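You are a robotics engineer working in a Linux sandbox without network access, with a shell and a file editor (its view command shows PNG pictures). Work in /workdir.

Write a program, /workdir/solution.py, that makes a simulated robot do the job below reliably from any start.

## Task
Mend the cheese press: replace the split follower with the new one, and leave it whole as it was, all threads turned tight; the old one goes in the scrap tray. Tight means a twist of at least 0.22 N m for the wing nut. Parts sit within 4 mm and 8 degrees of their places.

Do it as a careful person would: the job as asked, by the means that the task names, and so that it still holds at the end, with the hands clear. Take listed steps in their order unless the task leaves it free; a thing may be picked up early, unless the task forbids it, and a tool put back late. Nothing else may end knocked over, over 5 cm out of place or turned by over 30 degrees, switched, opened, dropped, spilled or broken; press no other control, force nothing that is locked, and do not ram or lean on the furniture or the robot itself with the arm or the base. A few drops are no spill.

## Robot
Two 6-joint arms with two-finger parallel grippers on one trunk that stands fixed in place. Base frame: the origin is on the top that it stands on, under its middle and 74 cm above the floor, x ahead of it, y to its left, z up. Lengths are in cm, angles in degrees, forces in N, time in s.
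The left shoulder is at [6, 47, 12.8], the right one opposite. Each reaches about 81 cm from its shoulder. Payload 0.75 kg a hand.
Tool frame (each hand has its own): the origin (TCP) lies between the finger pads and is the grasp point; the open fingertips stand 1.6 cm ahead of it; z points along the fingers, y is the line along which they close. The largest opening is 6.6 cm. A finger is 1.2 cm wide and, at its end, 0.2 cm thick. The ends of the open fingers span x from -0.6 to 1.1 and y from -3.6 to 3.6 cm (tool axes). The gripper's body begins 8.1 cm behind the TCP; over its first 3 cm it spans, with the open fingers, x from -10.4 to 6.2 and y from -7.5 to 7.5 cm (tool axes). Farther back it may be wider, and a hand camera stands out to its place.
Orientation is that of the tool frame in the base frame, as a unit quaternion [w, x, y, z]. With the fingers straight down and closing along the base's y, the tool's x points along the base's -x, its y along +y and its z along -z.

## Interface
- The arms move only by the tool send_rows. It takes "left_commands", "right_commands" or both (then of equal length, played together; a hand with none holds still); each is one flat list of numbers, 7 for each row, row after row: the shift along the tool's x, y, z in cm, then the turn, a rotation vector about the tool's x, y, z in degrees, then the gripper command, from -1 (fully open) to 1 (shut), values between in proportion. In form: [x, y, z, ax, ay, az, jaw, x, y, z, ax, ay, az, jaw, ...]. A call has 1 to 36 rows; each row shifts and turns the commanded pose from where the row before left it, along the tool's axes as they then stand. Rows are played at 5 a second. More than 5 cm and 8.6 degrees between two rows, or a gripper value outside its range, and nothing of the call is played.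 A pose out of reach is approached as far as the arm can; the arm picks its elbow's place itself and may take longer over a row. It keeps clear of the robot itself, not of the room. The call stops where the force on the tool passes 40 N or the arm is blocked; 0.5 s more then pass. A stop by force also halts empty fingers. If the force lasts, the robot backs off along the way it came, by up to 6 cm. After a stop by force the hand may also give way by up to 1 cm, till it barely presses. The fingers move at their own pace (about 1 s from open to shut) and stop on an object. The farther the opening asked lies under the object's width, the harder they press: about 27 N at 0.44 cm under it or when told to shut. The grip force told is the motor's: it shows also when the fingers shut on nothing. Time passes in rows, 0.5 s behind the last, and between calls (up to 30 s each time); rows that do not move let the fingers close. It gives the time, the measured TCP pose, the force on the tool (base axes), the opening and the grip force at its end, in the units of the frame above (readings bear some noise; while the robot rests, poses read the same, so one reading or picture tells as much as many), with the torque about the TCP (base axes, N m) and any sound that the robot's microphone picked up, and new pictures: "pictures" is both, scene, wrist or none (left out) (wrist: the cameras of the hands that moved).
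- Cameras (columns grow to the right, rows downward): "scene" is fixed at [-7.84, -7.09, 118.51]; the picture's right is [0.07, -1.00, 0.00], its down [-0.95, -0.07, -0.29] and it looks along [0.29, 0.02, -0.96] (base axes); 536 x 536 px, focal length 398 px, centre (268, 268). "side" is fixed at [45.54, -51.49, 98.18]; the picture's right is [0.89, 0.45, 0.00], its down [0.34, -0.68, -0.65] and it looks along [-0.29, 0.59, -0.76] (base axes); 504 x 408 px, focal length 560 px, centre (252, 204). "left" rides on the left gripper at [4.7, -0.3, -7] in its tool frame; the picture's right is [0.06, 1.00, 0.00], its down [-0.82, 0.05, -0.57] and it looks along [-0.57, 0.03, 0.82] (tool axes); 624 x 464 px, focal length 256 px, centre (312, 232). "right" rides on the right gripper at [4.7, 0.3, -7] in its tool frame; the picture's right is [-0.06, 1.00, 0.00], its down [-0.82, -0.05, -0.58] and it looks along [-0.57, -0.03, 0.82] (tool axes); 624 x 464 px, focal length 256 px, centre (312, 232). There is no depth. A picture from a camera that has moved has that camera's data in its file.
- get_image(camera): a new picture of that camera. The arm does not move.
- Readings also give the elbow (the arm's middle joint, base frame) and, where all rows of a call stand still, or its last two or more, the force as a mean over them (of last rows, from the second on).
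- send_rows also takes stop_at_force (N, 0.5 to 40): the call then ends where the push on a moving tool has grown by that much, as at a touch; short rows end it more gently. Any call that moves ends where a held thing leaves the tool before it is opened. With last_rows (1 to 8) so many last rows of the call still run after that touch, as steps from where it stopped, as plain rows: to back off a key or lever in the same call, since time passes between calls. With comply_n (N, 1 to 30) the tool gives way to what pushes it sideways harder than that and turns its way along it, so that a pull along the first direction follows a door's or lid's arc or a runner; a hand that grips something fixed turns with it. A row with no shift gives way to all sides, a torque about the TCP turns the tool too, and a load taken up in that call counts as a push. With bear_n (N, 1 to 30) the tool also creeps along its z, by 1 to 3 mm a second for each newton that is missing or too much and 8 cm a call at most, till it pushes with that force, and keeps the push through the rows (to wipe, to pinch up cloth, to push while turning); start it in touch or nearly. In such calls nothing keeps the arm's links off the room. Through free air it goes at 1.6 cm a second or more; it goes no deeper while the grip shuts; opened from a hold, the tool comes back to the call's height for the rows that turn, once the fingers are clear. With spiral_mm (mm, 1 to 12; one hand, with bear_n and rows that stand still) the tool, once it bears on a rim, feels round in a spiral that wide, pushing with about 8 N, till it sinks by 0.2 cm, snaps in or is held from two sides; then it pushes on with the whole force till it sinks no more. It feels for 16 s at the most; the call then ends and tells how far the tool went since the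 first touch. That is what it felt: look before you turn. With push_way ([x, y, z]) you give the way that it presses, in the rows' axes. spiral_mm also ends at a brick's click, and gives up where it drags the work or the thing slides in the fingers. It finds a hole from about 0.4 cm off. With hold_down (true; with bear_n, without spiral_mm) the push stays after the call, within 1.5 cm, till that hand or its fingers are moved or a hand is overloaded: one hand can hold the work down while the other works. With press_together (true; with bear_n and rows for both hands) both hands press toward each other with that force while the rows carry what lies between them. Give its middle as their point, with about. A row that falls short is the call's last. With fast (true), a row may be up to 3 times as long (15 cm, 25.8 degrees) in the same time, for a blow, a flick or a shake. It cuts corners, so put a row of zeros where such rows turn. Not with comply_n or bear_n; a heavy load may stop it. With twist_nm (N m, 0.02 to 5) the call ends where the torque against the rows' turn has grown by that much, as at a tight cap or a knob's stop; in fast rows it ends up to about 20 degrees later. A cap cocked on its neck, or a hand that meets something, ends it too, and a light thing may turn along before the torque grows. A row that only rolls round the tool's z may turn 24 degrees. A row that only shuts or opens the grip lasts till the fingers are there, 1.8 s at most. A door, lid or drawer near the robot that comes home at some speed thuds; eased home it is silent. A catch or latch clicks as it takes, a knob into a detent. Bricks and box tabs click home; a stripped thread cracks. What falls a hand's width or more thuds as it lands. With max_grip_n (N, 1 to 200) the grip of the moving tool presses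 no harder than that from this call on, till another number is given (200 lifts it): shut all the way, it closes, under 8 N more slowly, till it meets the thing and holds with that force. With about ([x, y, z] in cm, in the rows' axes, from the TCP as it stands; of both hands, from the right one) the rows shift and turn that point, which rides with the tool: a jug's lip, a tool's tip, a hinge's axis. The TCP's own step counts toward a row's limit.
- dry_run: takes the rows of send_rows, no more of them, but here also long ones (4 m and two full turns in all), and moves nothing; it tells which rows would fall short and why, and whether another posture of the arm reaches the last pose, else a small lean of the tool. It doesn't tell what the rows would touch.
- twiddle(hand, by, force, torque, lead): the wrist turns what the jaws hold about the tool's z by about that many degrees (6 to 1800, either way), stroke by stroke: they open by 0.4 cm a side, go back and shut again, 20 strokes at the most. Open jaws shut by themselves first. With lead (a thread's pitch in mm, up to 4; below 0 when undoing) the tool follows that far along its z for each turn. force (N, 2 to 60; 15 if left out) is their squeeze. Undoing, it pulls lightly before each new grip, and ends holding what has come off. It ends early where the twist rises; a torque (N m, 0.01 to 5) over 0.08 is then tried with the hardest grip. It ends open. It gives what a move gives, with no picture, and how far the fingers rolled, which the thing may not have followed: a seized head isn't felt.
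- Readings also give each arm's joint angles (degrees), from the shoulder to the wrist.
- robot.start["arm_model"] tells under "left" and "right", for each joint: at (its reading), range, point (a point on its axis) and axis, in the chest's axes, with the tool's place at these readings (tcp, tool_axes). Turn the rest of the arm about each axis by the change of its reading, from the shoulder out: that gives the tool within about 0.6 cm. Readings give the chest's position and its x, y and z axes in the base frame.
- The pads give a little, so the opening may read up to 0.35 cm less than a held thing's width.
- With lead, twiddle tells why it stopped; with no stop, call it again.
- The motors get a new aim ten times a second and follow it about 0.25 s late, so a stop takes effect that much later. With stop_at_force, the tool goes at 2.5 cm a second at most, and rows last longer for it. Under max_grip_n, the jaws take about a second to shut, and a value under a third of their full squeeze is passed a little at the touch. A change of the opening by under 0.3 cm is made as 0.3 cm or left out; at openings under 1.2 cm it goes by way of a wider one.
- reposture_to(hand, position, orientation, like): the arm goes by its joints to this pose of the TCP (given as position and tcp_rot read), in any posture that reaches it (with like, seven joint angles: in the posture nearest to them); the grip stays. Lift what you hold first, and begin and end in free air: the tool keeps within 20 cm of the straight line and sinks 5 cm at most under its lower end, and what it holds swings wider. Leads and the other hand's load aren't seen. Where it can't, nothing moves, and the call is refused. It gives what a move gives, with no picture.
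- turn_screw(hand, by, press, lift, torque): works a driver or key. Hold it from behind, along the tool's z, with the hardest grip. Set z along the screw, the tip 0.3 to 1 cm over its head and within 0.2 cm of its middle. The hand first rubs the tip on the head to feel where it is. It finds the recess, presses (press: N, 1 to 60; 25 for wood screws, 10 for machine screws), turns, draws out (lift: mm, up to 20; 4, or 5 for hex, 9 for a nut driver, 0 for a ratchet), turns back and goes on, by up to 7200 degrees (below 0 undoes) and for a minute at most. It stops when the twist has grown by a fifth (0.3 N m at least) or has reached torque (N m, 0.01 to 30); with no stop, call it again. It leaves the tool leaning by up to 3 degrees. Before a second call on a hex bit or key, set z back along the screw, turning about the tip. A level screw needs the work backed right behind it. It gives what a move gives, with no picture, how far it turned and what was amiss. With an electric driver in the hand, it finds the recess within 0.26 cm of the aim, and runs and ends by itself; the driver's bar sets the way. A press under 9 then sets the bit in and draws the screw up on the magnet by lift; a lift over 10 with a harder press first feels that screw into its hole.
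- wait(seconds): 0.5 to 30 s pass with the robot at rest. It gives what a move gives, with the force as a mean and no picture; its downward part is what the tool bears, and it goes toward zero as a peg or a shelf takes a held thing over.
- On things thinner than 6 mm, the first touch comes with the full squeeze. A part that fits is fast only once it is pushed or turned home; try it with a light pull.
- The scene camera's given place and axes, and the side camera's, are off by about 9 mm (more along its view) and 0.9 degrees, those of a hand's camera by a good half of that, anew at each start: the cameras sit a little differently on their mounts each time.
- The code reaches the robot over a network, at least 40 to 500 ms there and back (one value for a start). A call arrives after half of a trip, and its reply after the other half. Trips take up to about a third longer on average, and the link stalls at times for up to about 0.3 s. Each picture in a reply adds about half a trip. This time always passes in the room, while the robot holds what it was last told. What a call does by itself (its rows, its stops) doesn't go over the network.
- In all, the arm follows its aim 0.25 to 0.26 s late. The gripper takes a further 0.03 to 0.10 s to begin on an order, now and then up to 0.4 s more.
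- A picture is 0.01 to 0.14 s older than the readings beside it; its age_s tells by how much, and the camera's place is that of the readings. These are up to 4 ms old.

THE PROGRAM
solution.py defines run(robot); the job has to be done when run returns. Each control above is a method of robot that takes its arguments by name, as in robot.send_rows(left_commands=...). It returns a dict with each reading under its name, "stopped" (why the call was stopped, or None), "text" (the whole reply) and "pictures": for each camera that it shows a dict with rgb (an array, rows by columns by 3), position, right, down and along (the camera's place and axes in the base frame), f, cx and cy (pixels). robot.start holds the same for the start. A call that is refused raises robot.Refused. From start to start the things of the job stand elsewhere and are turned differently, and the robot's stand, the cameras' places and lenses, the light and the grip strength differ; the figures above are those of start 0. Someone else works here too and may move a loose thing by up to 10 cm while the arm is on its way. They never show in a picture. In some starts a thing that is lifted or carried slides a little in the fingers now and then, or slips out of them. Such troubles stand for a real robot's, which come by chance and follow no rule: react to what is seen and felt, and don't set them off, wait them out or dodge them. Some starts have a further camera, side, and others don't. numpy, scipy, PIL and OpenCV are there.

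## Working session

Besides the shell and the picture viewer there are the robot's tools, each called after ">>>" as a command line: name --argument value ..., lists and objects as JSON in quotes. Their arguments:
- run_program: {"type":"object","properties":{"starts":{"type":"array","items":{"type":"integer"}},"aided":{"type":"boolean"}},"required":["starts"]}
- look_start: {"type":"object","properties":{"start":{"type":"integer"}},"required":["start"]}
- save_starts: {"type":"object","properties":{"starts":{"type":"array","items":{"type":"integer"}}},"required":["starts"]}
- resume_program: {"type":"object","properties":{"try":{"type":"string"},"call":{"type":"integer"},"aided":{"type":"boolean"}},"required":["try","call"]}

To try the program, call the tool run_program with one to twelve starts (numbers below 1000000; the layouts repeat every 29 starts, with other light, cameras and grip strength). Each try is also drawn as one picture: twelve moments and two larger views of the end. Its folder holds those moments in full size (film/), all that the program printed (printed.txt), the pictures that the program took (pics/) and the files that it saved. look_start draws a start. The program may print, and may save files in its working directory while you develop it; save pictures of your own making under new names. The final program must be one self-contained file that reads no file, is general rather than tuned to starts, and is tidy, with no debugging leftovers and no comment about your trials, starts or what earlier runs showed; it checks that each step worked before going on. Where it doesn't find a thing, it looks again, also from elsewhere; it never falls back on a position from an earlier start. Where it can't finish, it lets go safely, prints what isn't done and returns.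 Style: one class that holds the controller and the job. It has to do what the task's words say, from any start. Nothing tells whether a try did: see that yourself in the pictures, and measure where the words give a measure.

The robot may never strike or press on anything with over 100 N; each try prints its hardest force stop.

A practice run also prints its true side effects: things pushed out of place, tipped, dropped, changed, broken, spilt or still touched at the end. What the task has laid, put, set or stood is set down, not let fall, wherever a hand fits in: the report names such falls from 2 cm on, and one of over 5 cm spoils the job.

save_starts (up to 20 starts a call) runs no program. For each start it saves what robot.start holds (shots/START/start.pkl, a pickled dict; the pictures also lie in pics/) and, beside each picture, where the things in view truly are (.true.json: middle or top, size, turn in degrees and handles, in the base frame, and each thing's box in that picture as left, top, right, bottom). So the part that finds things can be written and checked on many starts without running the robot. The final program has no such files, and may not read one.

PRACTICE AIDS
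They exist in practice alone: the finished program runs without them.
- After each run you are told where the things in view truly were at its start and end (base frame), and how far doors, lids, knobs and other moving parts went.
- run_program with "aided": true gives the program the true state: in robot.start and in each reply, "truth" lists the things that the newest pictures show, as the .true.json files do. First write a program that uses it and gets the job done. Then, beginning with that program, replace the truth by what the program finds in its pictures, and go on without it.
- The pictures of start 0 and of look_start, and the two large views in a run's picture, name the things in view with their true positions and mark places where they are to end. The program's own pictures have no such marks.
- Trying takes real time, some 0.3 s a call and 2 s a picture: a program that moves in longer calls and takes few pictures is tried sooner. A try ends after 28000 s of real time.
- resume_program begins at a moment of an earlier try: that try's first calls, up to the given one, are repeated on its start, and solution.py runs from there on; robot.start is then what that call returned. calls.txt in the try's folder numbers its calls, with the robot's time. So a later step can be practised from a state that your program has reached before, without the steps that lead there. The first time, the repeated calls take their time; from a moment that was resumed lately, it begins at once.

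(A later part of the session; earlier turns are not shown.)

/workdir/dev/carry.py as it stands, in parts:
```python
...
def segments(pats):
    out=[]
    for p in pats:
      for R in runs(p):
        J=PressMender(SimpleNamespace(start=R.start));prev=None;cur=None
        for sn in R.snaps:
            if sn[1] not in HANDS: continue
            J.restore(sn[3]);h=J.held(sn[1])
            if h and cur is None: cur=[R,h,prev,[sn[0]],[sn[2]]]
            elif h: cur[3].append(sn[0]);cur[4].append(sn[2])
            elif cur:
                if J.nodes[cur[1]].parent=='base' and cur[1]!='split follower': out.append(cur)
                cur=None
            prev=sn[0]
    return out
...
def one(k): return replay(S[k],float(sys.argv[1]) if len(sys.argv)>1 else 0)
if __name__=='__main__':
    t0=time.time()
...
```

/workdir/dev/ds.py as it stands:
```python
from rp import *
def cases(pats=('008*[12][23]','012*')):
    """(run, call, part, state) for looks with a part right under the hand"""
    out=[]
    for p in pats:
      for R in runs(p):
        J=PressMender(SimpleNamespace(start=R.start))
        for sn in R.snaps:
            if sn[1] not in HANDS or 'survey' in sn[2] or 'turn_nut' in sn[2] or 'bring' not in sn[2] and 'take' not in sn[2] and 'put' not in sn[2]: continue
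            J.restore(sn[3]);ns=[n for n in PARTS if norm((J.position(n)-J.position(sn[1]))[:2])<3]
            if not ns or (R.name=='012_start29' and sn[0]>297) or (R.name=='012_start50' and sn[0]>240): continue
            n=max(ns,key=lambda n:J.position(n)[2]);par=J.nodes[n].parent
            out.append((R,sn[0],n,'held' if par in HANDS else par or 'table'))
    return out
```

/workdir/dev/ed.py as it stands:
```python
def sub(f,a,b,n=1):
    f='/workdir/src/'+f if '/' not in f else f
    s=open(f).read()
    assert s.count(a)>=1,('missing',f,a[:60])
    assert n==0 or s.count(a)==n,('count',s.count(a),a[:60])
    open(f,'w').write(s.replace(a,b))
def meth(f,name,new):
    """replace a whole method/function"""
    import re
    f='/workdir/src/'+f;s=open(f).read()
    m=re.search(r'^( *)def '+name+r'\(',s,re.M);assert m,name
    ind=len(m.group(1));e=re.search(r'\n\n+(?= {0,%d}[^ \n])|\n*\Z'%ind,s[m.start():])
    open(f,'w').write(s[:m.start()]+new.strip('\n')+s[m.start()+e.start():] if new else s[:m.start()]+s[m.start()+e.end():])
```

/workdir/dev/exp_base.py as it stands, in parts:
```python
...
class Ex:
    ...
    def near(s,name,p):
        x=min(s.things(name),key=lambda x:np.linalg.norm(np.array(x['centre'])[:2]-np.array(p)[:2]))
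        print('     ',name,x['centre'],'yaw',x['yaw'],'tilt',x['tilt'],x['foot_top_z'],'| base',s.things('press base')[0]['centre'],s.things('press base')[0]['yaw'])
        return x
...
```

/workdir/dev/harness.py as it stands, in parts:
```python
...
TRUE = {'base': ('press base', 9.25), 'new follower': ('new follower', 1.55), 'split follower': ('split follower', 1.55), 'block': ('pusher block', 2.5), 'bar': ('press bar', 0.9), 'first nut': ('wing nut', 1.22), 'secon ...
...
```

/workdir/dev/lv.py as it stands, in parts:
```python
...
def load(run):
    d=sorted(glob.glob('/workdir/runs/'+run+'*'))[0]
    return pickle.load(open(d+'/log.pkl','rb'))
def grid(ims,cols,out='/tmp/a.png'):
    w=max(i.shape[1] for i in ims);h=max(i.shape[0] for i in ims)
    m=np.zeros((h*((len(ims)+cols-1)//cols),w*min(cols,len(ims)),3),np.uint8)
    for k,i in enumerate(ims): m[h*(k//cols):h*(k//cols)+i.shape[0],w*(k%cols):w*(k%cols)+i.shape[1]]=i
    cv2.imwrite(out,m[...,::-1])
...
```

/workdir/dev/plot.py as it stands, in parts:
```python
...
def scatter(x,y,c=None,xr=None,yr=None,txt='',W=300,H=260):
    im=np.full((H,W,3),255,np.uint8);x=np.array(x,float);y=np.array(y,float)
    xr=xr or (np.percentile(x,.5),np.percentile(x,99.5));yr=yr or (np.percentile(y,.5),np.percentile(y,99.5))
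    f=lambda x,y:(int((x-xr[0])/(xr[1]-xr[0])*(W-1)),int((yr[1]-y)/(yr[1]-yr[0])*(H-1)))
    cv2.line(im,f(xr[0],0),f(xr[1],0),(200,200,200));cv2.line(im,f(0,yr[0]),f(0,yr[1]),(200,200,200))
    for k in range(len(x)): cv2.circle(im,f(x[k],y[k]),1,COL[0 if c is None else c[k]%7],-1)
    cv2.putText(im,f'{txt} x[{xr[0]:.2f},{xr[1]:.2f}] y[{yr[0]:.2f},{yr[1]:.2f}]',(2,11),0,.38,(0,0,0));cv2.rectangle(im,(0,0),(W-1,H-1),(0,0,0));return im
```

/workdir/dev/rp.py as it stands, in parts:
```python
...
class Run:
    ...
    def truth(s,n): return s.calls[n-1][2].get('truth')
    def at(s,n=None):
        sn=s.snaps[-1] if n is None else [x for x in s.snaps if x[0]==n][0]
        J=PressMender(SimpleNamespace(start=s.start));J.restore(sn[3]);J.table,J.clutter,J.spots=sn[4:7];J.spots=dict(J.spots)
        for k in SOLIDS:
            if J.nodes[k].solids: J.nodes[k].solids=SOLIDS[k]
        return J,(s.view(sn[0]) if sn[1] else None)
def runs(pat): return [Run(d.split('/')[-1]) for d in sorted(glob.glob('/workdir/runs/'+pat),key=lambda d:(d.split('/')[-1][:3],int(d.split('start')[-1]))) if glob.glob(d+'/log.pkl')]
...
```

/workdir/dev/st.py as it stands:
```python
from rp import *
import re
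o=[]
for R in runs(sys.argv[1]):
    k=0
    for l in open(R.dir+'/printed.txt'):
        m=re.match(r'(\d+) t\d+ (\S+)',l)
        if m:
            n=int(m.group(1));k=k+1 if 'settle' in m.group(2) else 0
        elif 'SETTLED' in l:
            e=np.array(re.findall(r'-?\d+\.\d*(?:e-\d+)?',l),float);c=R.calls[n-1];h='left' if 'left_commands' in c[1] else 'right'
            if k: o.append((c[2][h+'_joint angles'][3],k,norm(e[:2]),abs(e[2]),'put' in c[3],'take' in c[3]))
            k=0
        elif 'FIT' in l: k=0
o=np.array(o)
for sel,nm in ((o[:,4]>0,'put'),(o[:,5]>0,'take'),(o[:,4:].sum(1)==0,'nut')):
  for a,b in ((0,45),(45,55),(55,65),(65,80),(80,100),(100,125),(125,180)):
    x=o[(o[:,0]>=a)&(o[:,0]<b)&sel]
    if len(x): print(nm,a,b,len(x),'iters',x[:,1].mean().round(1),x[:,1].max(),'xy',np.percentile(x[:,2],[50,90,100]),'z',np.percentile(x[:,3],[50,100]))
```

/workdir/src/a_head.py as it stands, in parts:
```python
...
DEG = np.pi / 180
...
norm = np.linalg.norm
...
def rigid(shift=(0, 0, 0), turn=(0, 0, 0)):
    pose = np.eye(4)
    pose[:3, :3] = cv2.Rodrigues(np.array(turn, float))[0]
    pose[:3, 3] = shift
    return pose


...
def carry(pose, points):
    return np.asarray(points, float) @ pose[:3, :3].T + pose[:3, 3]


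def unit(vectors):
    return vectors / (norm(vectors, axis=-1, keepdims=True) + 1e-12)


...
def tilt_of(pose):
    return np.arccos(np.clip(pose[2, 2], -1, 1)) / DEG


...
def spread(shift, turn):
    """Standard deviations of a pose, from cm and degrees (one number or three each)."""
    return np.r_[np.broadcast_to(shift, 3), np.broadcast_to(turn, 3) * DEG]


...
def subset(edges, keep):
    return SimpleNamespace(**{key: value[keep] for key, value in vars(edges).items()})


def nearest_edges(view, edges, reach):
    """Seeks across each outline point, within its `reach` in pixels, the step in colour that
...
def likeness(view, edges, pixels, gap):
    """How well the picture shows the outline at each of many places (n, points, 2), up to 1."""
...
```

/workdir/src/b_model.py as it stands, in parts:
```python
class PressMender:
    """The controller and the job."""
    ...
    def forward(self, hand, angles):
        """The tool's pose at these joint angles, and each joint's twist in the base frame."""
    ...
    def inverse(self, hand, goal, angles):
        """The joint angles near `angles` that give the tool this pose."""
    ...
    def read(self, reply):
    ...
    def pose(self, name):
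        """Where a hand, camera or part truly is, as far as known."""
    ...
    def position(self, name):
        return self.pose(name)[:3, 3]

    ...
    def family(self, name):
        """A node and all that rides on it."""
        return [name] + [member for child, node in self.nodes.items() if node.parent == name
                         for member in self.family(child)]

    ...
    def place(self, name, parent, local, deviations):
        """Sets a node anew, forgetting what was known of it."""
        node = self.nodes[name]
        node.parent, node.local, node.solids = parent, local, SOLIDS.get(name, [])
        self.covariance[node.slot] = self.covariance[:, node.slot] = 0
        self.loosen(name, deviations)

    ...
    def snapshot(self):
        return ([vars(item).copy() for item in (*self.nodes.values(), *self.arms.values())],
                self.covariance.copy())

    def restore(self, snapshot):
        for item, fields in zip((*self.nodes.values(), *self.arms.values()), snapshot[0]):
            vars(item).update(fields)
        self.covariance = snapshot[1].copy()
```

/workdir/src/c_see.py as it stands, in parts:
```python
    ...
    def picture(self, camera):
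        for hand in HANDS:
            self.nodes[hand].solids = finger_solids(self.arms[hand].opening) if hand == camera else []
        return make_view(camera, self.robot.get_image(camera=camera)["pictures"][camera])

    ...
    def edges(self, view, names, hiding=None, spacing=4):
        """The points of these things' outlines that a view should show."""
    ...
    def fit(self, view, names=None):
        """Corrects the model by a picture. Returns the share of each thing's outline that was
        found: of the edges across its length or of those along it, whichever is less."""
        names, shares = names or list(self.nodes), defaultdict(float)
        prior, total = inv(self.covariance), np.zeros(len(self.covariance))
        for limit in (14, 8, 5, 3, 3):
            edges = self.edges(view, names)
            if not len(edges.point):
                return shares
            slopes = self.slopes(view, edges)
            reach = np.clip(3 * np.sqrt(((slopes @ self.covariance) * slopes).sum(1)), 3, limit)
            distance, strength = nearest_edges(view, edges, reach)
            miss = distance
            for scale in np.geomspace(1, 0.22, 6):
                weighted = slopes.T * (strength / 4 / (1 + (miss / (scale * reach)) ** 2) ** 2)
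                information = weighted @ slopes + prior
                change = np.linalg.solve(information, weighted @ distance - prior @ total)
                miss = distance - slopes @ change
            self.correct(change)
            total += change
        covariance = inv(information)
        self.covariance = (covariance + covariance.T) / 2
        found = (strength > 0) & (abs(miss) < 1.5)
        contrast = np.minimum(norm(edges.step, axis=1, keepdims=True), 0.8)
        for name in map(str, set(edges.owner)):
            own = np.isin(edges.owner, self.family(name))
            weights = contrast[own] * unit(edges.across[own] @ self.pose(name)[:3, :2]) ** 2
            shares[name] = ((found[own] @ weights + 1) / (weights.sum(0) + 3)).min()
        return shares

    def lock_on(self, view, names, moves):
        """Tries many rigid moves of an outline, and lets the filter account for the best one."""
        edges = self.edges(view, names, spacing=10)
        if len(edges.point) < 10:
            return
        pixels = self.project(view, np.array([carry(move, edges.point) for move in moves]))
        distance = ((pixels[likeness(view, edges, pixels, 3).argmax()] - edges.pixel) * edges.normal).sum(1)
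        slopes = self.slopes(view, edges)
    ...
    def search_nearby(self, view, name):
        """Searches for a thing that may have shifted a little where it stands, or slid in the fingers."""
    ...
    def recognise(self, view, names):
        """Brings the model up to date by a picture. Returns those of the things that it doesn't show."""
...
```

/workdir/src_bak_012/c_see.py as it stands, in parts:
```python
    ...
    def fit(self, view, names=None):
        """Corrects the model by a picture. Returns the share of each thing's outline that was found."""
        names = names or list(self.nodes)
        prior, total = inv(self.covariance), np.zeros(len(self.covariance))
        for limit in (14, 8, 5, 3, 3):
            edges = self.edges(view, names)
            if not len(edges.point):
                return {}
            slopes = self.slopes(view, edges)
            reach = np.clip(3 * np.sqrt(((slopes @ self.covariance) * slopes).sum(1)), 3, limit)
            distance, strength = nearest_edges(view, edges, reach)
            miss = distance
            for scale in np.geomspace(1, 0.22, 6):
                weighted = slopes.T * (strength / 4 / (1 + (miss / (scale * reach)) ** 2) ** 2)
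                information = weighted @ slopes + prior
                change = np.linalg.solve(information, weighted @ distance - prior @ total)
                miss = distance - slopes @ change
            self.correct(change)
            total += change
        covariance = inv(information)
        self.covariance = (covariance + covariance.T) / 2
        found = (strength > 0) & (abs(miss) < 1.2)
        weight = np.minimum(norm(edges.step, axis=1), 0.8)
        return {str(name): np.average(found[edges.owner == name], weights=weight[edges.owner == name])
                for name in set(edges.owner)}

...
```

```bash
cd /workdir/dev && python3 st.py '013*'; cat x2.py | head -40; cat t4.py t5.py t6.py | head -80
```

```text
put 0 45 1 iters 4.0 4.0 xy [0.06 0.06 0.06] z [0.04 0.04]
put 45 55 12 iters 3.7 7.0 xy [0.05 0.08 0.09] z [0.09 0.13]
put 55 65 9 iters 4.7 9.0 xy [0.04 0.17 0.23] z [0.07 0.23]
put 65 80 21 iters 3.1 9.0 xy [0.03 0.09 0.1 ] z [0.09 0.14]
put 80 100 23 iters 3.2 9.0 xy [0.05 0.09 0.11] z [0.06 0.14]
put 100 125 43 iters 1.9 6.0 xy [0.04 0.07 0.09] z [0.05 0.13]
put 125 180 3 iters 1.7 2.0 xy [0.04 0.05 0.05] z [0.04 0.05]
take 45 55 9 iters 2.9 7.0 xy [0.06 0.08 0.08] z [0.11 0.14]
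take 55 65 8 iters 2.4 5.0 xy [0.05 0.07 0.07] z [0.13 0.15]
take 65 80 9 iters 2.7 8.0 xy [0.06 0.09 0.09] z [0.06 0.1 ]
take 80 100 23 iters 2.2 5.0 xy [0.05 0.08 0.09] z [0.08 0.14]
take 100 125 29 iters 1.6 4.0 xy [0.06 0.09 0.1 ] z [0.05 0.14]
take 125 180 40 iters 1.6 5.0 xy [0.06 0.09 0.09] z [0.05 0.13]
nut 55 65 25 iters 1.8 5.0 xy [0.06 0.11 0.22] z [0.06 0.13]
nut 65 80 75 iters 1.9 6.0 xy [0.06 0.1  0.14] z [0.06 0.15]
nut 80 100 36 iters 1.7 3.0 xy [0.06 0.11 0.16] z [0.04 0.13]
nut 100 125 121 iters 1.4 4.0 xy [0.05 0.11 0.25] z [0.06 0.14]
nut 125 180 16 iters 1.3 2.0 xy [0.04 0.05 0.07] z [0.03 0.14]

def mend(self):
    rng=np.random.default_rng(int(abs(self.robot.start['left_position'][0])*100));out=[]
    for h in HANDS:
        arm=self.arms[h];sg=1 if h=='left' else -1
        for rad,z in ((26,26),(38,26),(46,24)):
            home=from_polar(arm.shoulder,(rad,-sg*10,z,20,0,0))
            self.move(h,home)
            for leak,gain in itertools.product((1,.5,0),(3,12)):
                g=rigid(rng.normal(size=3)*1.5)@home;e=[]
                for k in range(7):
                    self.move(h,g,1.5,leak=leak,gain=gain);e.append((self.pose(h)-g)[:3,3])
                for k in range(2):
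                    self.roll(h,60*(-1)**k);e.append((self.pose(h)-g)[:3,3])
                out.append((leak,gain,rad,e))
        self.rest(h)
    pickle.dump(out,open('x.pkl','wb'))
PressMender.mend=mend
from v0 import *
from lv import *
ims=[]
for r in (2,17,27,9,1,4,12,26,10,25,0,11):
    s=pickle.load(open(f'../shots/{r}/start.pkl','rb'));p=s['pictures']['scene']
    if r==2: p=[l for l in pickle.load(open(f'../runs/006_start{r}/log.pkl','rb')) if l[0]=='scene'][0][1]['pictures']['scene']
    v=view(p);k=4
    x,y=np.meshgrid(55-np.arange(90*k)/k,55-np.arange(110*k)/k,indexing='ij')
    im=cv2.remap(p['rgb'],project(v,np.stack([x,y,0*x],-1)).astype(np.float32),None,cv2.INTER_LINEAR)
    for sy in(47,-47):
        for rr in (55,): cv2.circle(im,((55-sy)*k,49*k),rr*k,(0,255,0),1)
    cv2.putText(im,str(r),(3,15),0,.6,(0,255,0),2);ims.append(im)
grid(ims,4)
import pickle,json,time,sys
exec(''.join(open(f'../src/{n}.py').read() for n in('a_head','b_model','c_see')))
np.set_printoptions(precision=2,suppress=True,linewidth=170)
for r in range(29):
    s=pickle.load(open(f'../shots/{r}/start.pkl','rb'));T={x['name']:x for x in json.load(open(f'../shots/{r}/pics/000_scene.true.json'))['things']}
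    J=PressMender(SimpleNamespace(start=s,get_image=lambda camera:s));t=time.time();line=f'{r:2d} '
    for h in HANDS:
        v=J.picture(h);ok=J.calibrate_camera(h,v);line+='%d %.2f '%(ok,J.fit(v,[h]).get(h,0))
    v=J.picture('scene')
    for n in SEATS:
        if n!='new follower': J.place(n,'base',rigid(SEATS[n]),spread(.05,.2))
    for n,k in(('base','press base'),('tray','scrap'),('new follower','new follower')):
        ok=J.find(v,n);c=T[k].get('centre',T[k].get('top'))
        line+=f"| {ok:d} {np.array([x[1] for x in J.DBG[:2]])} {J.DBG2.get(n,0):.2f} d={norm(J.position(n)[:2]-c[:2]):.1f} "+(f"{wrap(yaw_of(J.pose(n))-T[k]['yaw'],90):.0f} " if n!='new follower' else '')
    print(line,'%.1fs'%(time.time()-t))
import pickle,json,time,sys
from lv import grid,zoom
exec(''.join(open(f'../src/{n}.py').read() for n in('a_head','b_model','c_see')))
np.set_printoptions(precision=2,suppress=True,linewidth=170)
S={};ims=[];im2=[]
for r in range(29):
    s=pickle.load(open(f'../shots/{r}/start.pkl','rb'))
    J=PressMender(SimpleNamespace(start=s,get_image=lambda camera:s))
    v=J.picture('scene')
    for n in SEATS:
        if n!='new follower': J.place(n,'base',rigid(SEATS[n]),spread(.05,.2))
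    for n in('base','tray','new follower'): J.find(v,n)
    S[r]=J.snapshot()
    X=np.arange(55,-36,-1.);Y=np.arange(70,-71,-1.)
    P=lattice(X,Y,[0]);px=J.project(v,P).reshape(len(X),len(Y),2)
    im=(sample(v.image,px)-15).clip(0,255).astype(np.uint8)*inside(v,px)[...,None]
    ims.append(zoom(im,2.2,None,str(r)))
    t=sample(v.tones,px);c=t[...,:2]-t[...,1:]
    near=(norm(P[:,:2]-(J.position('new follower')[:2]),axis=1)<9)&(norm(P[:,:2]-(J.position('new follower')[:2]),axis=1)>6)
    c0=np.median(c.reshape(-1,2)[near],0);d=c-c0
    print(r,c0,s['pictures']['scene']['position'],'side' in s['pictures'])
    im2.append(zoom((np.dstack([128+d[...,0]*600,128+d[...,1]*600,128+0*d[...,0]]).clip(0,255)*inside(v,px)[...,None]).astype(np.uint8),2.2,None,str(r)))
pickle.dump(S,open('/tmp/snaps.pkl','wb'))
grid(ims,6);grid(im2,6,'/tmp/b.png')
```

```bash
cd /workdir/dev && cat > sv.py <<'EOF'
from rp import *
D=[]
for R in runs('01[23]*'):
    J=PressMender(SimpleNamespace(start=R.start));prev={}
    for name,kw,o,wh in R.calls:
        if name!='send_rows': continue
        h='left' if 'left_commands' in kw else 'right';arm=J.arms[h];q0=arm.angles.copy();rows=np.array(kw[h+'_commands']).reshape(-1,7)
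        use=len(rows)<=8 and not o['stopped']
        if use:
            P=J.forward(h,q0)[0];q=q0;C=[]
            for r in rows: P=P@rigid(r[:3],r[3:6]*DEG);q=J.inverse(h,P,q);C.append(q-q0)
            C=np.array(C)
        J.read(o);q1=arm.angles;P,tw=J.forward(h,q1);F=np.array(o[h+'_wrist_force']);tau=tw.T@np.r_[F,o[h+'_ft_torque']+np.cross(P[:3,3],F)]
        cur=dict(tau=tau,dq=(q1-q0)/DEG,peak=C[-2]/DEG if use and len(C)>1 else None,end=C[-1]/DEG if use else None,r=norm((P[:3,3]-arm.shoulder)[:2]),el=o[h+'_joint angles'][3],wh=wh,run=R.name,n=len(rows),h=h)
        if use and 'settle' in wh and h in prev: D.append((prev[h],cur))
        prev[h]=cur
pickle.dump(D,open('/tmp/sv.pkl','wb'));print(len(D))
EOF
export OMP_NUM_THREADS=1; time python3 sv.py; cat plot.py
```

```text
1387
import cv2,numpy as np
COL=[(220,0,0),(0,150,0),(0,0,220),(200,150,0),(160,0,160),(0,160,160),(90,90,90)]
def scatter(x,y,c=None,xr=None,yr=None,txt='',W=300,H=260):
    im=np.full((H,W,3),255,np.uint8);x=np.array(x,float);y=np.array(y,float)
    xr=xr or (np.percentile(x,.5),np.percentile(x,99.5));yr=yr or (np.percentile(y,.5),np.percentile(y,99.5))
    f=lambda x,y:(int((x-xr[0])/(xr[1]-xr[0])*(W-1)),int((yr[1]-y)/(yr[1]-yr[0])*(H-1)))
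    cv2.line(im,f(xr[0],0),f(xr[1],0),(200,200,200));cv2.line(im,f(0,yr[0]),f(0,yr[1]),(200,200,200))
    for k in range(len(x)): cv2.circle(im,f(x[k],y[k]),1,COL[0 if c is None else c[k]%7],-1)
    cv2.putText(im,f'{txt} x[{xr[0]:.2f},{xr[1]:.2f}] y[{yr[0]:.2f},{yr[1]:.2f}]',(2,11),0,.38,(0,0,0));cv2.rectangle(im,(0,0),(W-1,H-1),(0,0,0));return im
real	0m39.303s
user	0m38.282s
sys	0m0.345s
```

```bash
cd /workdir/dev && cat > sv2.py <<'EOF'
import pickle,numpy as np
from plot import scatter
from lv import grid
D=pickle.load(open('/tmp/sv.pkl','rb'));g=lambda i,k:np.array([d[i][k] for d in D])
dq,pk,end,t0,t1,r=g(1,'dq'),g(1,'peak'),g(1,'end'),g(0,'tau'),g(1,'tau'),g(1,'r');c=np.digitize(r,(35,48))
ims=[]
for row in range(4):
  for j in (0,1,2,3,4):
    s=np.sign(pk[:,j]-end[:,j]);L=[.6,2,1.5,.6,.8][j]
    if row==0: ims.append(scatter(end[:,j],dq[:,j]-end[:,j],c,(-2*L,2*L),(-L/2,L/2),f'j{j} miss v end',280,230))
    if row==1: ims.append(scatter(t0[:,j],dq[:,j]-end[:,j],(s>0)*2,None,(-L/2,L/2),f'miss v tau0',280,230))
    if row==2: ims.append(scatter(t1[:,j]-t0[:,j],dq[:,j]-end[:,j],c,None,(-L/2,L/2),f'miss v dtau',280,230))
    if row==3: ims.append(scatter(pk[:,j],dq[:,j],c,(-L,L),(-L,L),f'dq v peak',280,230))
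grid(ims,5)
EOF
python3 sv2.py
```

```text
(no output)
```

View /tmp/a.png

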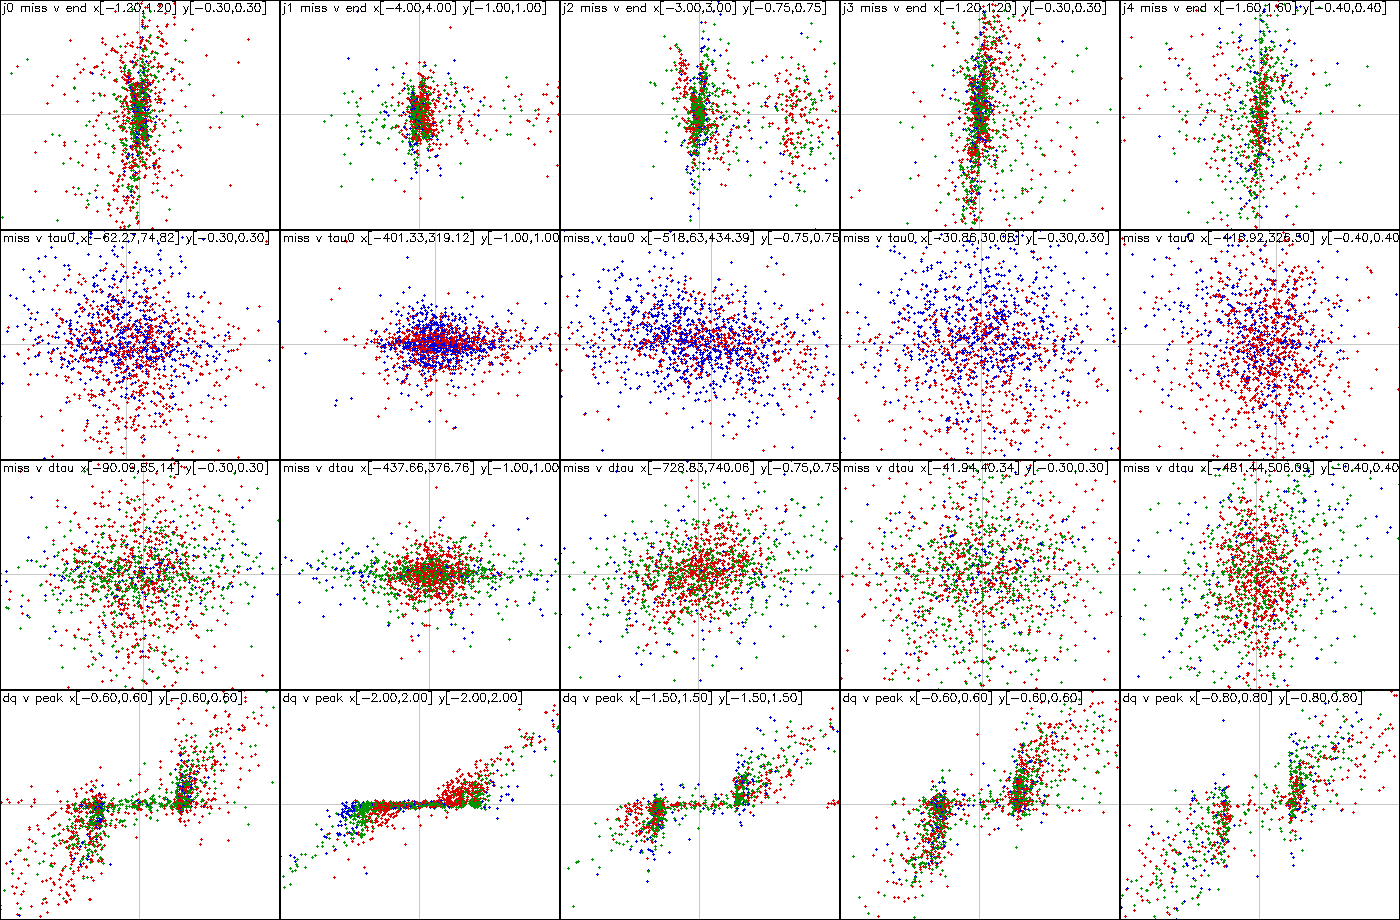

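```bash
cd /workdir/dev && sed -i "s/np.r_\[F,o\[h+'_ft_torque'\]+/np.r_[F,100*np.array(o[h+'_ft_torque'])+/" sv.py && export OMP_NUM_THREADS=1 && python3 sv.py && cat > sv3.py <<'EOF'
import pickle,numpy as np
np.set_printoptions(precision=3,suppress=True,linewidth=170)
from plot import scatter
from lv import grid
D=[d for d in pickle.load(open('/tmp/sv.pkl','rb')) if 'settle' in d[0]['wh'] and d[0]['end'] is not None];g=lambda i,k:np.array([d[i][k] for d in D]);print(len(D))
dq,pk,end,t0,t1,r=g(1,'dq'),g(1,'peak'),g(1,'end'),g(0,'tau')/100,g(1,'tau')/100,g(1,'r');m0=g(0,'end')-g(0,'dq');s0=np.sign(g(0,'peak')-g(0,'end'))
arm=np.unique([d[1]['run']+d[1]['h'] for d in D],return_inverse=True)[1];ims=[]
for j in range(5):
    s=np.sign(pk[:,j]-end[:,j]);mv=dq[:,j]*s>.02;y=(dq-pk)[:,j]
    for nm,X in (('s',[s,s*r/38,1+0*s]),('+m0',[s,s*r/38,1+0*s,m0[:,j]]),('+t0',[s,s*r/38,1+0*s,t0[:,j]]),('all',[s,s*r/38,1+0*s,m0[:,j],t0[:,j],s0[:,j]]),('arm',[s*r/38,m0[:,j],t0[:,j]]+[s*(arm==a) for a in range(arm.max()+1)])):
        X=np.array(X).T;b=np.linalg.lstsq(X[mv],y[mv],rcond=None)[0];print(j,mv.sum(),nm,'%.3f'%(y-X@b)[mv].std(),b[:6])
    ims.append(scatter(t1[:,j]-t0[:,j],(end-dq)[:,j],(s>0)*2,txt='dtau',W=280))
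for j in range(5): ims.append(scatter(t1[:,j],(end-dq)[:,j],(pk[:,j]>end[:,j])*2,txt='tau1',W=280))
grid(ims,5)
EOF
python3 sv3.py
```

```text
1387
858
0 525 s 0.106 [-0.02  -0.042  0.003]
0 525 +m0 0.106 [-0.01  -0.047  0.004 -0.045]
0 525 +t0 0.106 [-0.018 -0.046  0.003 -0.046]
0 525 all 0.106 [-0.01  -0.05   0.004 -0.037 -0.045  0.001]
0 525 arm 0.100 [-0.065 -0.055 -0.039  0.011  0.023  0.075]
1 546 s 0.403 [-0.364 -0.186 -0.022]
1 546 +m0 0.223 [-0.016 -0.404  0.015 -0.867]
1 546 +t0 0.401 [-0.363 -0.185 -0.029  0.04 ]
1 546 all 0.220 [ 0.004 -0.405  0.015 -0.873 -0.008 -0.042]
1 546 arm 0.212 [-0.425 -0.831  0.001  0.102  0.321  0.084]
2 660 s 0.245 [-0.61   0.317 -0.029]
2 660 +m0 0.234 [-0.565  0.32  -0.036 -0.29 ]
2 660 +t0 0.242 [-0.629  0.327 -0.038 -0.022]
2 660 all 0.229 [-0.589  0.334 -0.047 -0.293 -0.023  0.007]
2 660 arm 0.207 [ 0.333 -0.043 -0.017 -0.622 -0.542 -0.609]
3 593 s 0.223 [-0.177  0.119  0.01 ]
3 593 +m0 0.142 [ 0.042  0.006 -0.008 -0.785]
3 593 +t0 0.223 [-0.177  0.12   0.01  -0.003]
3 593 all 0.136 [ 0.051 -0.005 -0.003 -0.805 -0.087 -0.041]
3 593 arm 0.124 [ 0.039 -0.537 -0.071 -0.018  0.006 -0.039]
4 664 s 0.484 [-0.571  0.472  0.058]
4 664 +m0 0.263 [-0.275  0.338  0.057 -0.825]
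4 664 +t0 0.483 [-0.578  0.484  0.067  0.019]
4 664 all 0.258 [-0.237  0.294  0.028 -0.844 -0.044 -0.021]
4 664 arm 0.236 [ 0.333 -0.624 -0.046 -0.258 -0.338 -0.373]
```

View /tmp/a.png

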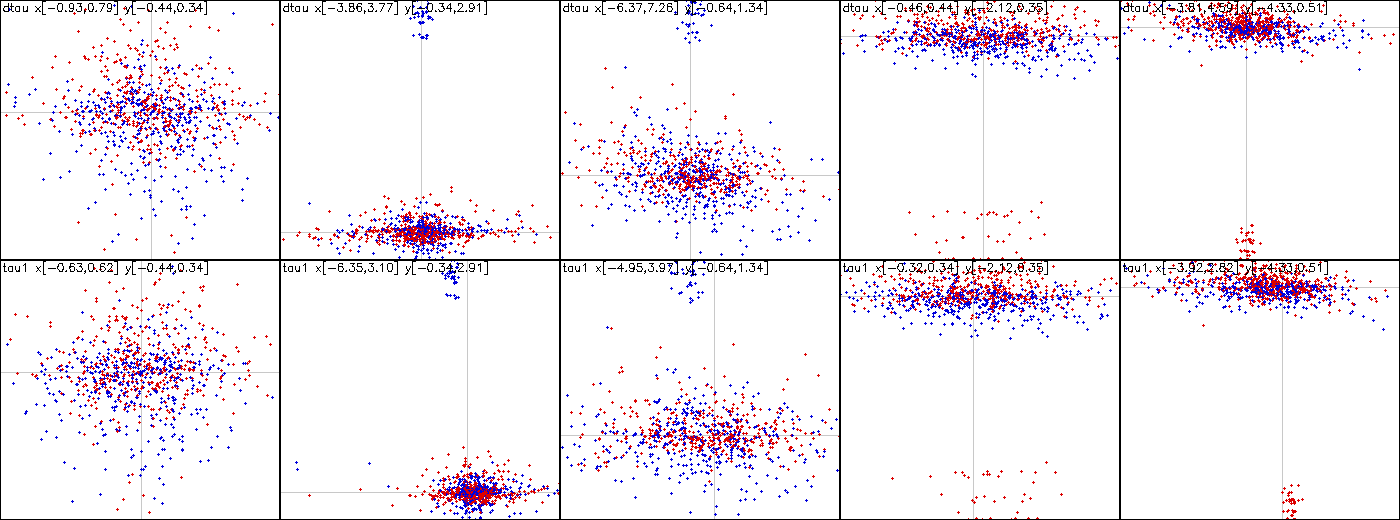

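```bash
cd /workdir/dev && sed -i "s/and d\[0\]\['end'\] is not None\]/and d[0]['end'] is not None and d[1]['el']<150 and d[1]['run']>'013']/" sv3.py && python3 sv3.py; python3 - <<'EOF'
from rp import *
R=Run('013_start30')
for n in (296,297,298): print(np.array(R.calls[n-1][1]['right_commands']).reshape(-1,7)); print(R.calls[n-1][2]['text'][:900])
EOF
```

```text
624
0 388 s 0.097 [-0.03  -0.034 -0.003]
0 388 +m0 0.097 [-0.022 -0.038 -0.003 -0.04 ]
0 388 +t0 0.097 [-0.029 -0.037 -0.003 -0.033]
0 388 all 0.097 [-0.024 -0.041 -0.002 -0.019 -0.032  0.004]
0 388 arm 0.093 [-0.062 -0.052 -0.026  0.01  -0.016 -0.027]
1 401 s 0.199 [-0.158 -0.349  0.015]
1 401 +m0 0.196 [-0.138 -0.349  0.017 -0.218]
1 401 +t0 0.198 [-0.16  -0.347  0.02  -0.018]
1 401 all 0.195 [-0.139 -0.346  0.022 -0.226 -0.019 -0.002]
1 401 arm 0.187 [-0.49  -0.249 -0.006 -0.01   0.08  -0.019]
2 498 s 0.199 [-0.474  0.202 -0.016]
2 498 +m0 0.195 [-0.472  0.172 -0.009  0.198]
2 498 +t0 0.194 [-0.492  0.211 -0.027 -0.024]
2 498 all 0.189 [-0.505  0.191 -0.026  0.21  -0.022  0.026]
2 498 arm 0.186 [ 0.138  0.213 -0.021 -0.492 -0.441 -0.435]
3 449 s 0.097 [-0.027 -0.009 -0.008]
3 449 +m0 0.097 [-0.04  -0.006 -0.007  0.088]
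3 449 +t0 0.097 [-0.03  -0.007 -0.008 -0.063]
3 449 all 0.096 [-0.042 -0.004 -0.007  0.085 -0.055  0.001]
3 449 arm 0.092 [-0.024  0.042 -0.061 -0.043  0.133  0.002]
4 508 s 0.179 [-0.225  0.173  0.027]
4 508 +m0 0.174 [-0.212  0.124  0.019  0.254]
4 508 +t0 0.178 [-0.218  0.163  0.019 -0.015]
4 508 all 0.172 [-0.23   0.133  0.025  0.284 -0.006  0.028]
4 508 arm 0.170 [ 0.074  0.236 -0.009 -0.192 -0.06  -0.143]
[[-0.13 -0.21 -0.4  -0.04  0.03  0.54  1.  ]
 [ 0.    0.    0.   -0.    0.   -0.    1.  ]
 [ 0.22  0.1   0.35  0.19  0.32 -0.43  1.  ]]
clock: 508.4
left_position: [30.24, 47.16, 31.63]
left_tcp_rot: [-0.007, 0.023, 1.0, 0.009]
left_wrist_force: [-0.5, -0.6, 0.3]
left_ft_torque: [-0.01, -0.02, 0.02]
left_gripper_width: 6.58
left_finger_force: 0.1
left_joint angles: [0.5, -19.2, 0.0, 92.7, -1.1, 107.3, -2.5]
left_elbow: [1.81, 47.0, 43.09]
right_position: [19.53, 11.03, 15.06]
right_tcp_rot: [0.161, -0.488, 0.854, 0.077]
right_wrist_force: [-1.3, -2.8, -3.7]
right_ft_torque: [-0.02, 0.0, -0.02]
right_gripper_width: 2.06
right_finger_force: 26.6
right_joint angles: [79.6, 38.0, 0.0, 50.1, -8.7, 73.3, 21.2]
right_elbow: [10.18, -24.2, 32.8]
right joints allow a turn about the tool's z of: [150.0, -190.0]
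chest position: [-0.02, -0.01, 12.8]
chest axes: [[1.0, 0.0, 0.0], [0.0, 1.0, 0.0], [0.0, 0.0, 1.0]]
[[-0.07 -0.1   0.12 -0.17 -0.12 -0.01  1.  ]
 [ 0.    0.    0.   -0.    0.   -0.    1.  ]
 [-0.    0.1  -0.11  0.08 -0.06  0.01  1.  ]]
clock: 509.6
left_position: [30.24, 47.17, 31.63]
left_tcp_rot: [-0.007, 0.023, 1.0, 0.009]
left_wrist_force: [-0.2, -0.2, -0.5]
left_ft_torque: [0.01, -0.01, 0.05]
left_gripper_width: 6.58
left_finger_force: 0.0
left_joint angles: [0.5, -19.2, 0.0, 92.7, -1.1, 107.3, -2.5]
left_elbow: [1.81, 47.0, 43.09]
right_position: [19.54, 11.04, 15.09]
right_tcp_rot: [0.161, -0.489, 0.854, 0.077]
right_wrist_force: [-2.7, -11.2, -5.8]
right_ft_torque: [0.24, -0.08, 0.04]
right_gripper_width: 2.06
right_finger_force: 26.4
right_joint angles: [79.6, 38.0, 0.0, 50.0, -8.7, 73.3, 21.1]
right_elbow: [10.18, -24.2, 32.8]
right joints allow a turn about the tool's z of: [150.0, -190.0]
chest position: [-0.02, -0.01, 12.8]
chest axes: [[1.0, 0.0, 0.0], [0.0, 1.0, 0.0], [0.0, 0.0, 1.0]]
[[-0.01 -0.12  0.09 -0.15 -0.07  0.37  1.  ]
 [ 0.    0.    0.   -0.    0.   -0.    1.  ]
 [-0.05  0.12 -0.06  0.06 -0.11 -0.32  1.  ]]
clock: 510.8
left_position: [30.24, 47.17, 31.63]
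left_tcp_rot: [-0.007, 0.023, 1.0, 0.009]
left_wrist_force: [-0.5, 0.3, 0.0]
left_ft_torque: [0.01, 0.02, 0.02]
left_gripper_width: 6.58
left_finger_force: 0.0
left_joint angles: [0.5, -19.2, 0.0, 92.7, -1.1, 107.3, -2.5]
left_elbow: [1.81, 47.0, 43.09]
right_position: [19.64, 11.21, 15.14]
right_tcp_rot: [0.162, -0.487, 0.854, 0.081]
right_wrist_force: [1.7, 7.8, 0.8]
right_ft_torque: [-0.27, 0.11, -0.04]
right_gripper_width: 2.06
right_finger_force: 27.1
right_joint angles: [79.5, 38.0, 0.0, 50.0, -8.5, 72.8, 21.2]
right_elbow: [10.18, -24.2, 32.8]
right joints allow a turn about the tool's z of: [150.0, -190.0]
chest position: [-0.02, -0.01, 12.8]
chest axes: [[1.0, 0.0, 0.0], [0.0, 1.0, 0.0], [0.0, 0.0, 1.0]]
```

```bash
cd /workdir/dev && cat > bm2.py <<'EOF'
"""present / absent statistics of several measures"""
from ds import *
import os,multiprocessing as mp
cv2.setNumThreads(1)
C=[c for c in cases(('013*',)) if not (c[0].name=='013_start38' and c[1]>250)]
def good(c):
    R,n,name,st=c;J=PressMender(SimpleNamespace(start=R.start));J.restore([x for x in R.snaps if x[0]==n][0][3]);p=carry(J.pose(name),(0,0,TRUE[name][1]))
    return any(t['name']==TRUE[name][0] and norm(t['centre']-p)<1.3 and t['tilt']<5 for t in R.truth(n)) and tilt_of(J.pose(name))<5
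C=[c for c in C if good(c)]
def meas(J,v,name):
    e=J.edges(v,[name])
    if len(e.point)<3: return [0]*4
    w=np.minimum(norm(e.step,axis=1,keepdims=True),.8)*unit(e.across@J.pose(name)[:3,:2])**2;px=e.pixel
    def f(off,reach=3,thr=0):
        e.pixel=px+off*e.normal;d,s=nearest_edges(v,e,np.full(len(px),reach));e.pixel=px;return 1.*((s>thr)&(abs(d)<1.5))
    sh=lambda a,c=0:(((a-c)@w+1)/((1-c+0*a)@w+3)).min()
    a=f(0);c=(f(7)+f(-7))/2
    return [sh(a),sh(a,c),sh(f(0,10)),likeness(v,e,px[None],2.5)[0]]
def one(k):
    R,n,name,st=C[k];J,v=R.at(n);s0=J.snapshot();rng=np.random.default_rng(k);J.recognise(v,[name]);o=meas(J,v,name)
    if st=='table':
        J.restore(s0);a=rng.uniform(0,7);J.nodes[name].local=J.nodes[name].local@rigid(np.array([np.cos(a),np.sin(a),0] if name!='bar' or k%2 else [np.sign(a-3.5),0,0])*rng.uniform(5,9))
        if k%3==0 and name!='bar': J.place('split follower',None,J.nodes[name].local,spread(1,1));J.nodes[name].solids=[];name='split follower'
        J.restore(J.search_nearby(v,name)[1]);return o+meas(J,v,name)+[name=='split follower']
    return o+[np.nan]*5
if __name__=='__main__':
    t0=time.time();ks=[k for k in range(len(C)) if k%2==0 or C[k][3]=='table']
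    with mp.Pool(2) as p: o=np.array(p.map(one,ks))
    for nm in ('nut','bar','block','split','new'):
        for st in ('table','base','held','tray'):
            x=o[[nm in C[k][2] and C[k][3]==st for k in ks]]
            if len(x): print('%-6s%-6s%3d min'%(nm,st,len(x)),x[:,:4].min(0),'p10',np.percentile(x[:,:4],10,axis=0),'p50',np.median(x[:,:4],0))
        x=o[o[:,8]==1] if nm=='split' else o[[nm in C[k][2] for k in ks]&(o[:,8]==0)]
        print('   ABSENT   %3d max'%len(x),x[:,4:8].max(0),'p90',np.percentile(x[:,4:8],90,axis=0),'p50',np.median(x[:,4:8],0))
    print(time.time()-t0)
    R=Run('013_start38')
    for n in (259,261,270):
        J,v=R.at(n);J.restore(J.search_nearby(v,'split follower')[1]);print(np.array(meas(J,v,'split follower')))
EOF
export OMP_NUM_THREADS=1; python3 bm2.py
```

```text
nut   table  79 min [0.56 0.43 0.33 0.5 ] p10 [0.6  0.5  0.47 0.57] p50 [0.66 0.59 0.56 0.69]
nut   base   47 min [0.5  0.42 0.34 0.5 ] p10 [0.62 0.54 0.53 0.55] p50 [0.7  0.64 0.63 0.67]
nut   held   94 min [0.58 0.53 0.36 0.46] p10 [0.68 0.62 0.56 0.52] p50 [0.76 0.72 0.67 0.61]
   ABSENT    54 max [0.46 0.46 0.46 0.2 ] p90 [0.32 0.29 0.26 0.08] p50 [0.16 0.14 0.16 0.01]
bar   table  50 min [0.47 0.47 0.45 0.34] p10 [0.59 0.56 0.53 0.43] p50 [0.65 0.63 0.63 0.58]
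bar   base   23 min [0.55 0.48 0.34 0.27] p10 [0.58 0.53 0.41 0.34] p50 [0.67 0.65 0.57 0.55]
bar   held   60 min [0.48 0.47 0.37 0.26] p10 [0.55 0.51 0.46 0.31] p50 [0.63 0.62 0.6  0.53]
   ABSENT    50 max [0.43 0.34 0.4  0.46] p90 [0.29 0.24 0.29 0.38] p50 [0.14 0.1  0.12 0.24]
block table  43 min [0.57 0.49 0.3  0.17] p10 [0.64 0.58 0.35 0.23] p50 [0.71 0.66 0.48 0.39]
block base   20 min [0.47 0.42 0.41 0.47] p10 [0.64 0.6  0.57 0.5 ] p50 [0.81 0.78 0.69 0.64]
block held   46 min [0.48 0.44 0.3  0.17] p10 [0.55 0.52 0.45 0.23] p50 [0.66 0.63 0.54 0.35]
   ABSENT    28 max [0.47 0.43 0.43 0.49] p90 [0.41 0.3  0.33 0.16] p50 [0.27 0.18 0.2  0.08]
split table  20 min [0.61 0.53 0.43 0.43] p10 [0.65 0.56 0.46 0.56] p50 [0.69 0.6  0.61 0.63]
split base   19 min [0.6  0.4  0.4  0.35] p10 [0.66 0.43 0.42 0.41] p50 [0.75 0.65 0.56 0.51]
split held   29 min [0.42 0.36 0.3  0.3 ] p10 [0.56 0.48 0.45 0.48] p50 [0.72 0.69 0.64 0.62]
split tray    2 min [0.79 0.79 0.77 0.68] p10 [0.8  0.8  0.78 0.69] p50 [0.84 0.84 0.82 0.71]
   ABSENT    76 max [0.44 0.36 0.37 0.19] p90 [0.35 0.24 0.29 0.11] p50 [0.22 0.14 0.18 0.05]
new   table  47 min [0.84 0.83 0.7  0.62] p10 [0.89 0.89 0.81 0.75] p50 [0.92 0.92 0.92 0.86]
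new   base    8 min [0.85 0.84 0.74 0.73] p10 [0.88 0.87 0.74 0.74] p50 [0.91 0.9  0.8  0.8 ]
new   held   31 min [0.73 0.72 0.63 0.54] p10 [0.81 0.77 0.69 0.57] p50 [0.86 0.84 0.78 0.72]
   ABSENT    31 max [0.33 0.29 0.31 0.13] p90 [0.26 0.22 0.22 0.11] p50 [0.12 0.08 0.11 0.07]
257.37108159065247
[0.48 0.37 0.38 0.1 ]
[0.46 0.23 0.34 0.12]
[0.37 0.23 0.31 0.1 ]
```

```bash
cd /workdir/src && PYTHONPATH=../dev python3 - <<'EOF'
from ed import *
sub('c_see.py','''        found = (strength > 0) & (abs(miss) < 1.5)
        contrast = np.minimum(norm(edges.step, axis=1, keepdims=True), 0.8)
        for name in map(str, set(edges.owner)):
            own = np.isin(edges.owner, self.family(name))
            weights = contrast[own] * unit(edges.across[own] @ self.pose(name)[:3, :2]) ** 2
            shares[name] = ((found[own] @ weights + 1) / (weights.sum(0) + 3)).min()
        return shares
''','''        found = (strength > 0) & (abs(miss) < 1.5)
        for name in map(str, set(edges.owner)):
            own = np.isin(edges.owner, self.family(name))
            shares[name] = self.share(view, name, subset(edges, own), found[own])
        return shares

    def share(self, view, name, edges, found):
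        """How much of a thing's outline was found: of the edges across its length or of those
        along it, whichever is less. Edges count for little if their colours are wrong."""
        contrast = np.minimum(norm(edges.step, axis=1, keepdims=True), 0.8)
        weights = contrast * unit(edges.across @ self.pose(name)[:3, :2]) ** 2
        overall = (found @ weights).sum() / (weights.sum() + 2)
        return min(*(found @ weights + 1.5 * overall) / (weights.sum(0) + 1.5),
                   2.2 * likeness(view, edges, edges.pixel[None], 2.5)[0])
''')
sub('c_see.py','''        """Corrects the model by a picture. Returns the share of each thing's outline that was
        found: of the edges across its length or of those along it, whichever is less."""''','''        """Corrects the model by a picture. Returns the share of each thing's outline that was found."""''')
EOF
cd ../dev && cat > bm3.py <<'EOF'
"""present / absent statistics of the share"""
from ds import *
import os,multiprocessing as mp
cv2.setNumThreads(1)
C=[c for c in cases(os.environ.get('P','013*').split()) if not (c[0].name=='013_start38' and c[1]>250)]
def good(c):
    R,n,name,st=c;J=PressMender(SimpleNamespace(start=R.start));J.restore([x for x in R.snaps if x[0]==n][0][3]);p=carry(J.pose(name),(0,0,TRUE[name][1]))
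    return any(t['name']==TRUE[name][0] and norm(t['centre']-p)<1.3 and t['tilt']<5 for t in R.truth(n)) and tilt_of(J.pose(name))<5
C=[c for c in C if good(c)]
def rec(J,v,names):
    log=[];f=J.fit;s=J.search_nearby
    def fit(*a): o=f(*a);log.append(o.copy());return o
    J.fit=fit;m=J.recognise(v,names);J.fit=f;return log[0],max([l[names[0]] for l in log]),len(m)
def one(k):
    R,n,name,st=C[k];J,v=R.at(n);s0=J.snapshot();rng=np.random.default_rng(k);a,b,m=rec(J,v,[name]);near=lambda x,d:norm((J.position(name)-J.position(x))[:2])<d
    o=[a[name],b,m,a['base'] if near('base',11) else np.nan,a['tray'] if near('tray',3) else np.nan]
    if st=='table':
        J.restore(s0);a=rng.uniform(0,7);J.nodes[name].local=J.nodes[name].local@rigid(np.array([np.cos(a),np.sin(a),0] if name!='bar' or k%2 else [np.sign(a-3.5),0,0])*rng.uniform(5,9))
        if k%3==0 and name!='bar': J.place('split follower',None,J.nodes[name].local,spread(.3,.3));J.nodes[name].solids=[];name='split follower'
        a,b,m=rec(J,v,[name]);return o+[a[name],b,m,name=='split follower']
    return o+[np.nan]*4
if __name__=='__main__':
    t0=time.time();ks=[k for k in range(len(C)) if k%2==0 or 'spl' in C[k][2] or C[k][3]=='table']
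    with mp.Pool(2) as p: o=np.array(p.map(one,ks))
    for nm in ('nut','bar','block','split','new'):
        for st in ('table','base','held','tray'):
            x=o[[nm in C[k][2] and C[k][3]==st for k in ks]]
            if len(x): print('%-6s%-6s%3d plain'%(nm,st,len(x)),np.percentile(x[:,0],[0,10,50]),'best',np.percentile(x[:,1],[0,10]),'missing',x[:,2].sum(),*(('base',np.nanpercentile(x[:,3],[0,10,50])) if st in('base','held') else ()))
        x=o[o[:,8]==1] if nm=='split' else o[[nm in C[k][2] for k in ks]&(o[:,8]==0)]
        print('   ABSENT   %3d plain'%len(x),np.percentile(x[:,5],[50,90,100]),'best',np.percentile(x[:,6],[50,90,100]),'accepted',(x[:,7]==0).sum())
    print('tray',np.sort(o[~np.isnan(o[:,4]),4]),time.time()-t0)
    print([(C[k][0].name,C[k][1],C[k][2],x[5:7]) for k,x in zip(ks,o) if x[7]==0])
EOF
export OMP_NUM_THREADS=1; python3 bm3.py
```

```text
nut   table  79 plain [0.32 0.76 0.83] best [0.68 0.77] missing 0.0
nut   base   47 plain [0.24 0.62 0.81] best [0.61 0.68] missing 0.0 base [0.61 0.73 0.83]
nut   held   94 plain [0.44 0.8  0.89] best [0.66 0.8 ] missing 0.0 base [0.6  0.7  0.78]
   ABSENT    54 plain [0.   0.02 0.1 ] best [0.06 0.24 0.34] accepted 0
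bar   table  50 plain [0.54 0.68 0.75] best [0.56 0.68] missing 0.0
bar   base   23 plain [0.19 0.6  0.74] best [0.59 0.67] missing 0.0 base [0.69 0.74 0.8 ]
bar   held   60 plain [0.27 0.56 0.72] best [0.56 0.64] missing 0.0 base [0.53 0.63 0.79]
   ABSENT    50 plain [0.03 0.1  0.21] best [0.13 0.28 0.39] accepted 0
block table  43 plain [0.37 0.5  0.76] best [0.37 0.5 ] missing 0.0
block base   20 plain [0.46 0.68 0.85] best [0.5  0.68] missing 0.0 base [0.69 0.73 0.8 ]
block held   46 plain [0.37 0.45 0.62] best [0.37 0.51] missing 0.0 base [0.57 0.69 0.79]
   ABSENT    28 plain [0.07 0.25 0.6 ] best [0.21 0.41 0.76] accepted 4
split table  20 plain [0.45 0.57 0.83] best [0.7  0.78] missing 0.0
split base   36 plain [0.5  0.61 0.77] best [0.6  0.69] missing 0.0 base [0.38 0.62 0.72]
split held   57 plain [0.35 0.56 0.83] best [0.41 0.59] missing 0.0 base [0.55 0.64 0.79]
split tray   10 plain [0.06 0.73 0.9 ] best [0.81 0.83] missing 0.0
   ABSENT    76 plain [0.03 0.11 0.25] best [0.13 0.23 0.37] accepted 0
new   table  47 plain [0.91 0.94 1.  ] best [0.91 0.94] missing 0.0
new   base    8 plain [0.87 0.92 0.97] best [0.87 0.92] missing 0.0 base [0.71 0.75 0.78]
new   held   31 plain [0.64 0.82 0.94] best [0.64 0.82] missing 0.0 base [0.46 0.6  0.76]
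   ABSENT    31 plain [0.03 0.07 0.12] best [0.1  0.2  0.24] accepted 0
tray [0.32 0.39 0.39 0.43 0.52 0.58 0.61 0.61 0.62 0.63 0.75 0.76 0.77 0.82 0.85 0.85 0.85 0.87 0.87 0.9  0.9  0.91 0.91 0.92 0.93 0.93 0.93 0.93 0.94 0.97 0.97 0.98 0.98 0.98] 264.55867075920105
[('013_start31', 308, 'block', array([0.6, 0.6])), ('013_start32', 381, 'block', array([0.38, 0.49])), ('013_start34', 367, 'block', array([0.38, 0.38])), ('013_start41', 301, 'block', array([0.11, 0.76]))]
```

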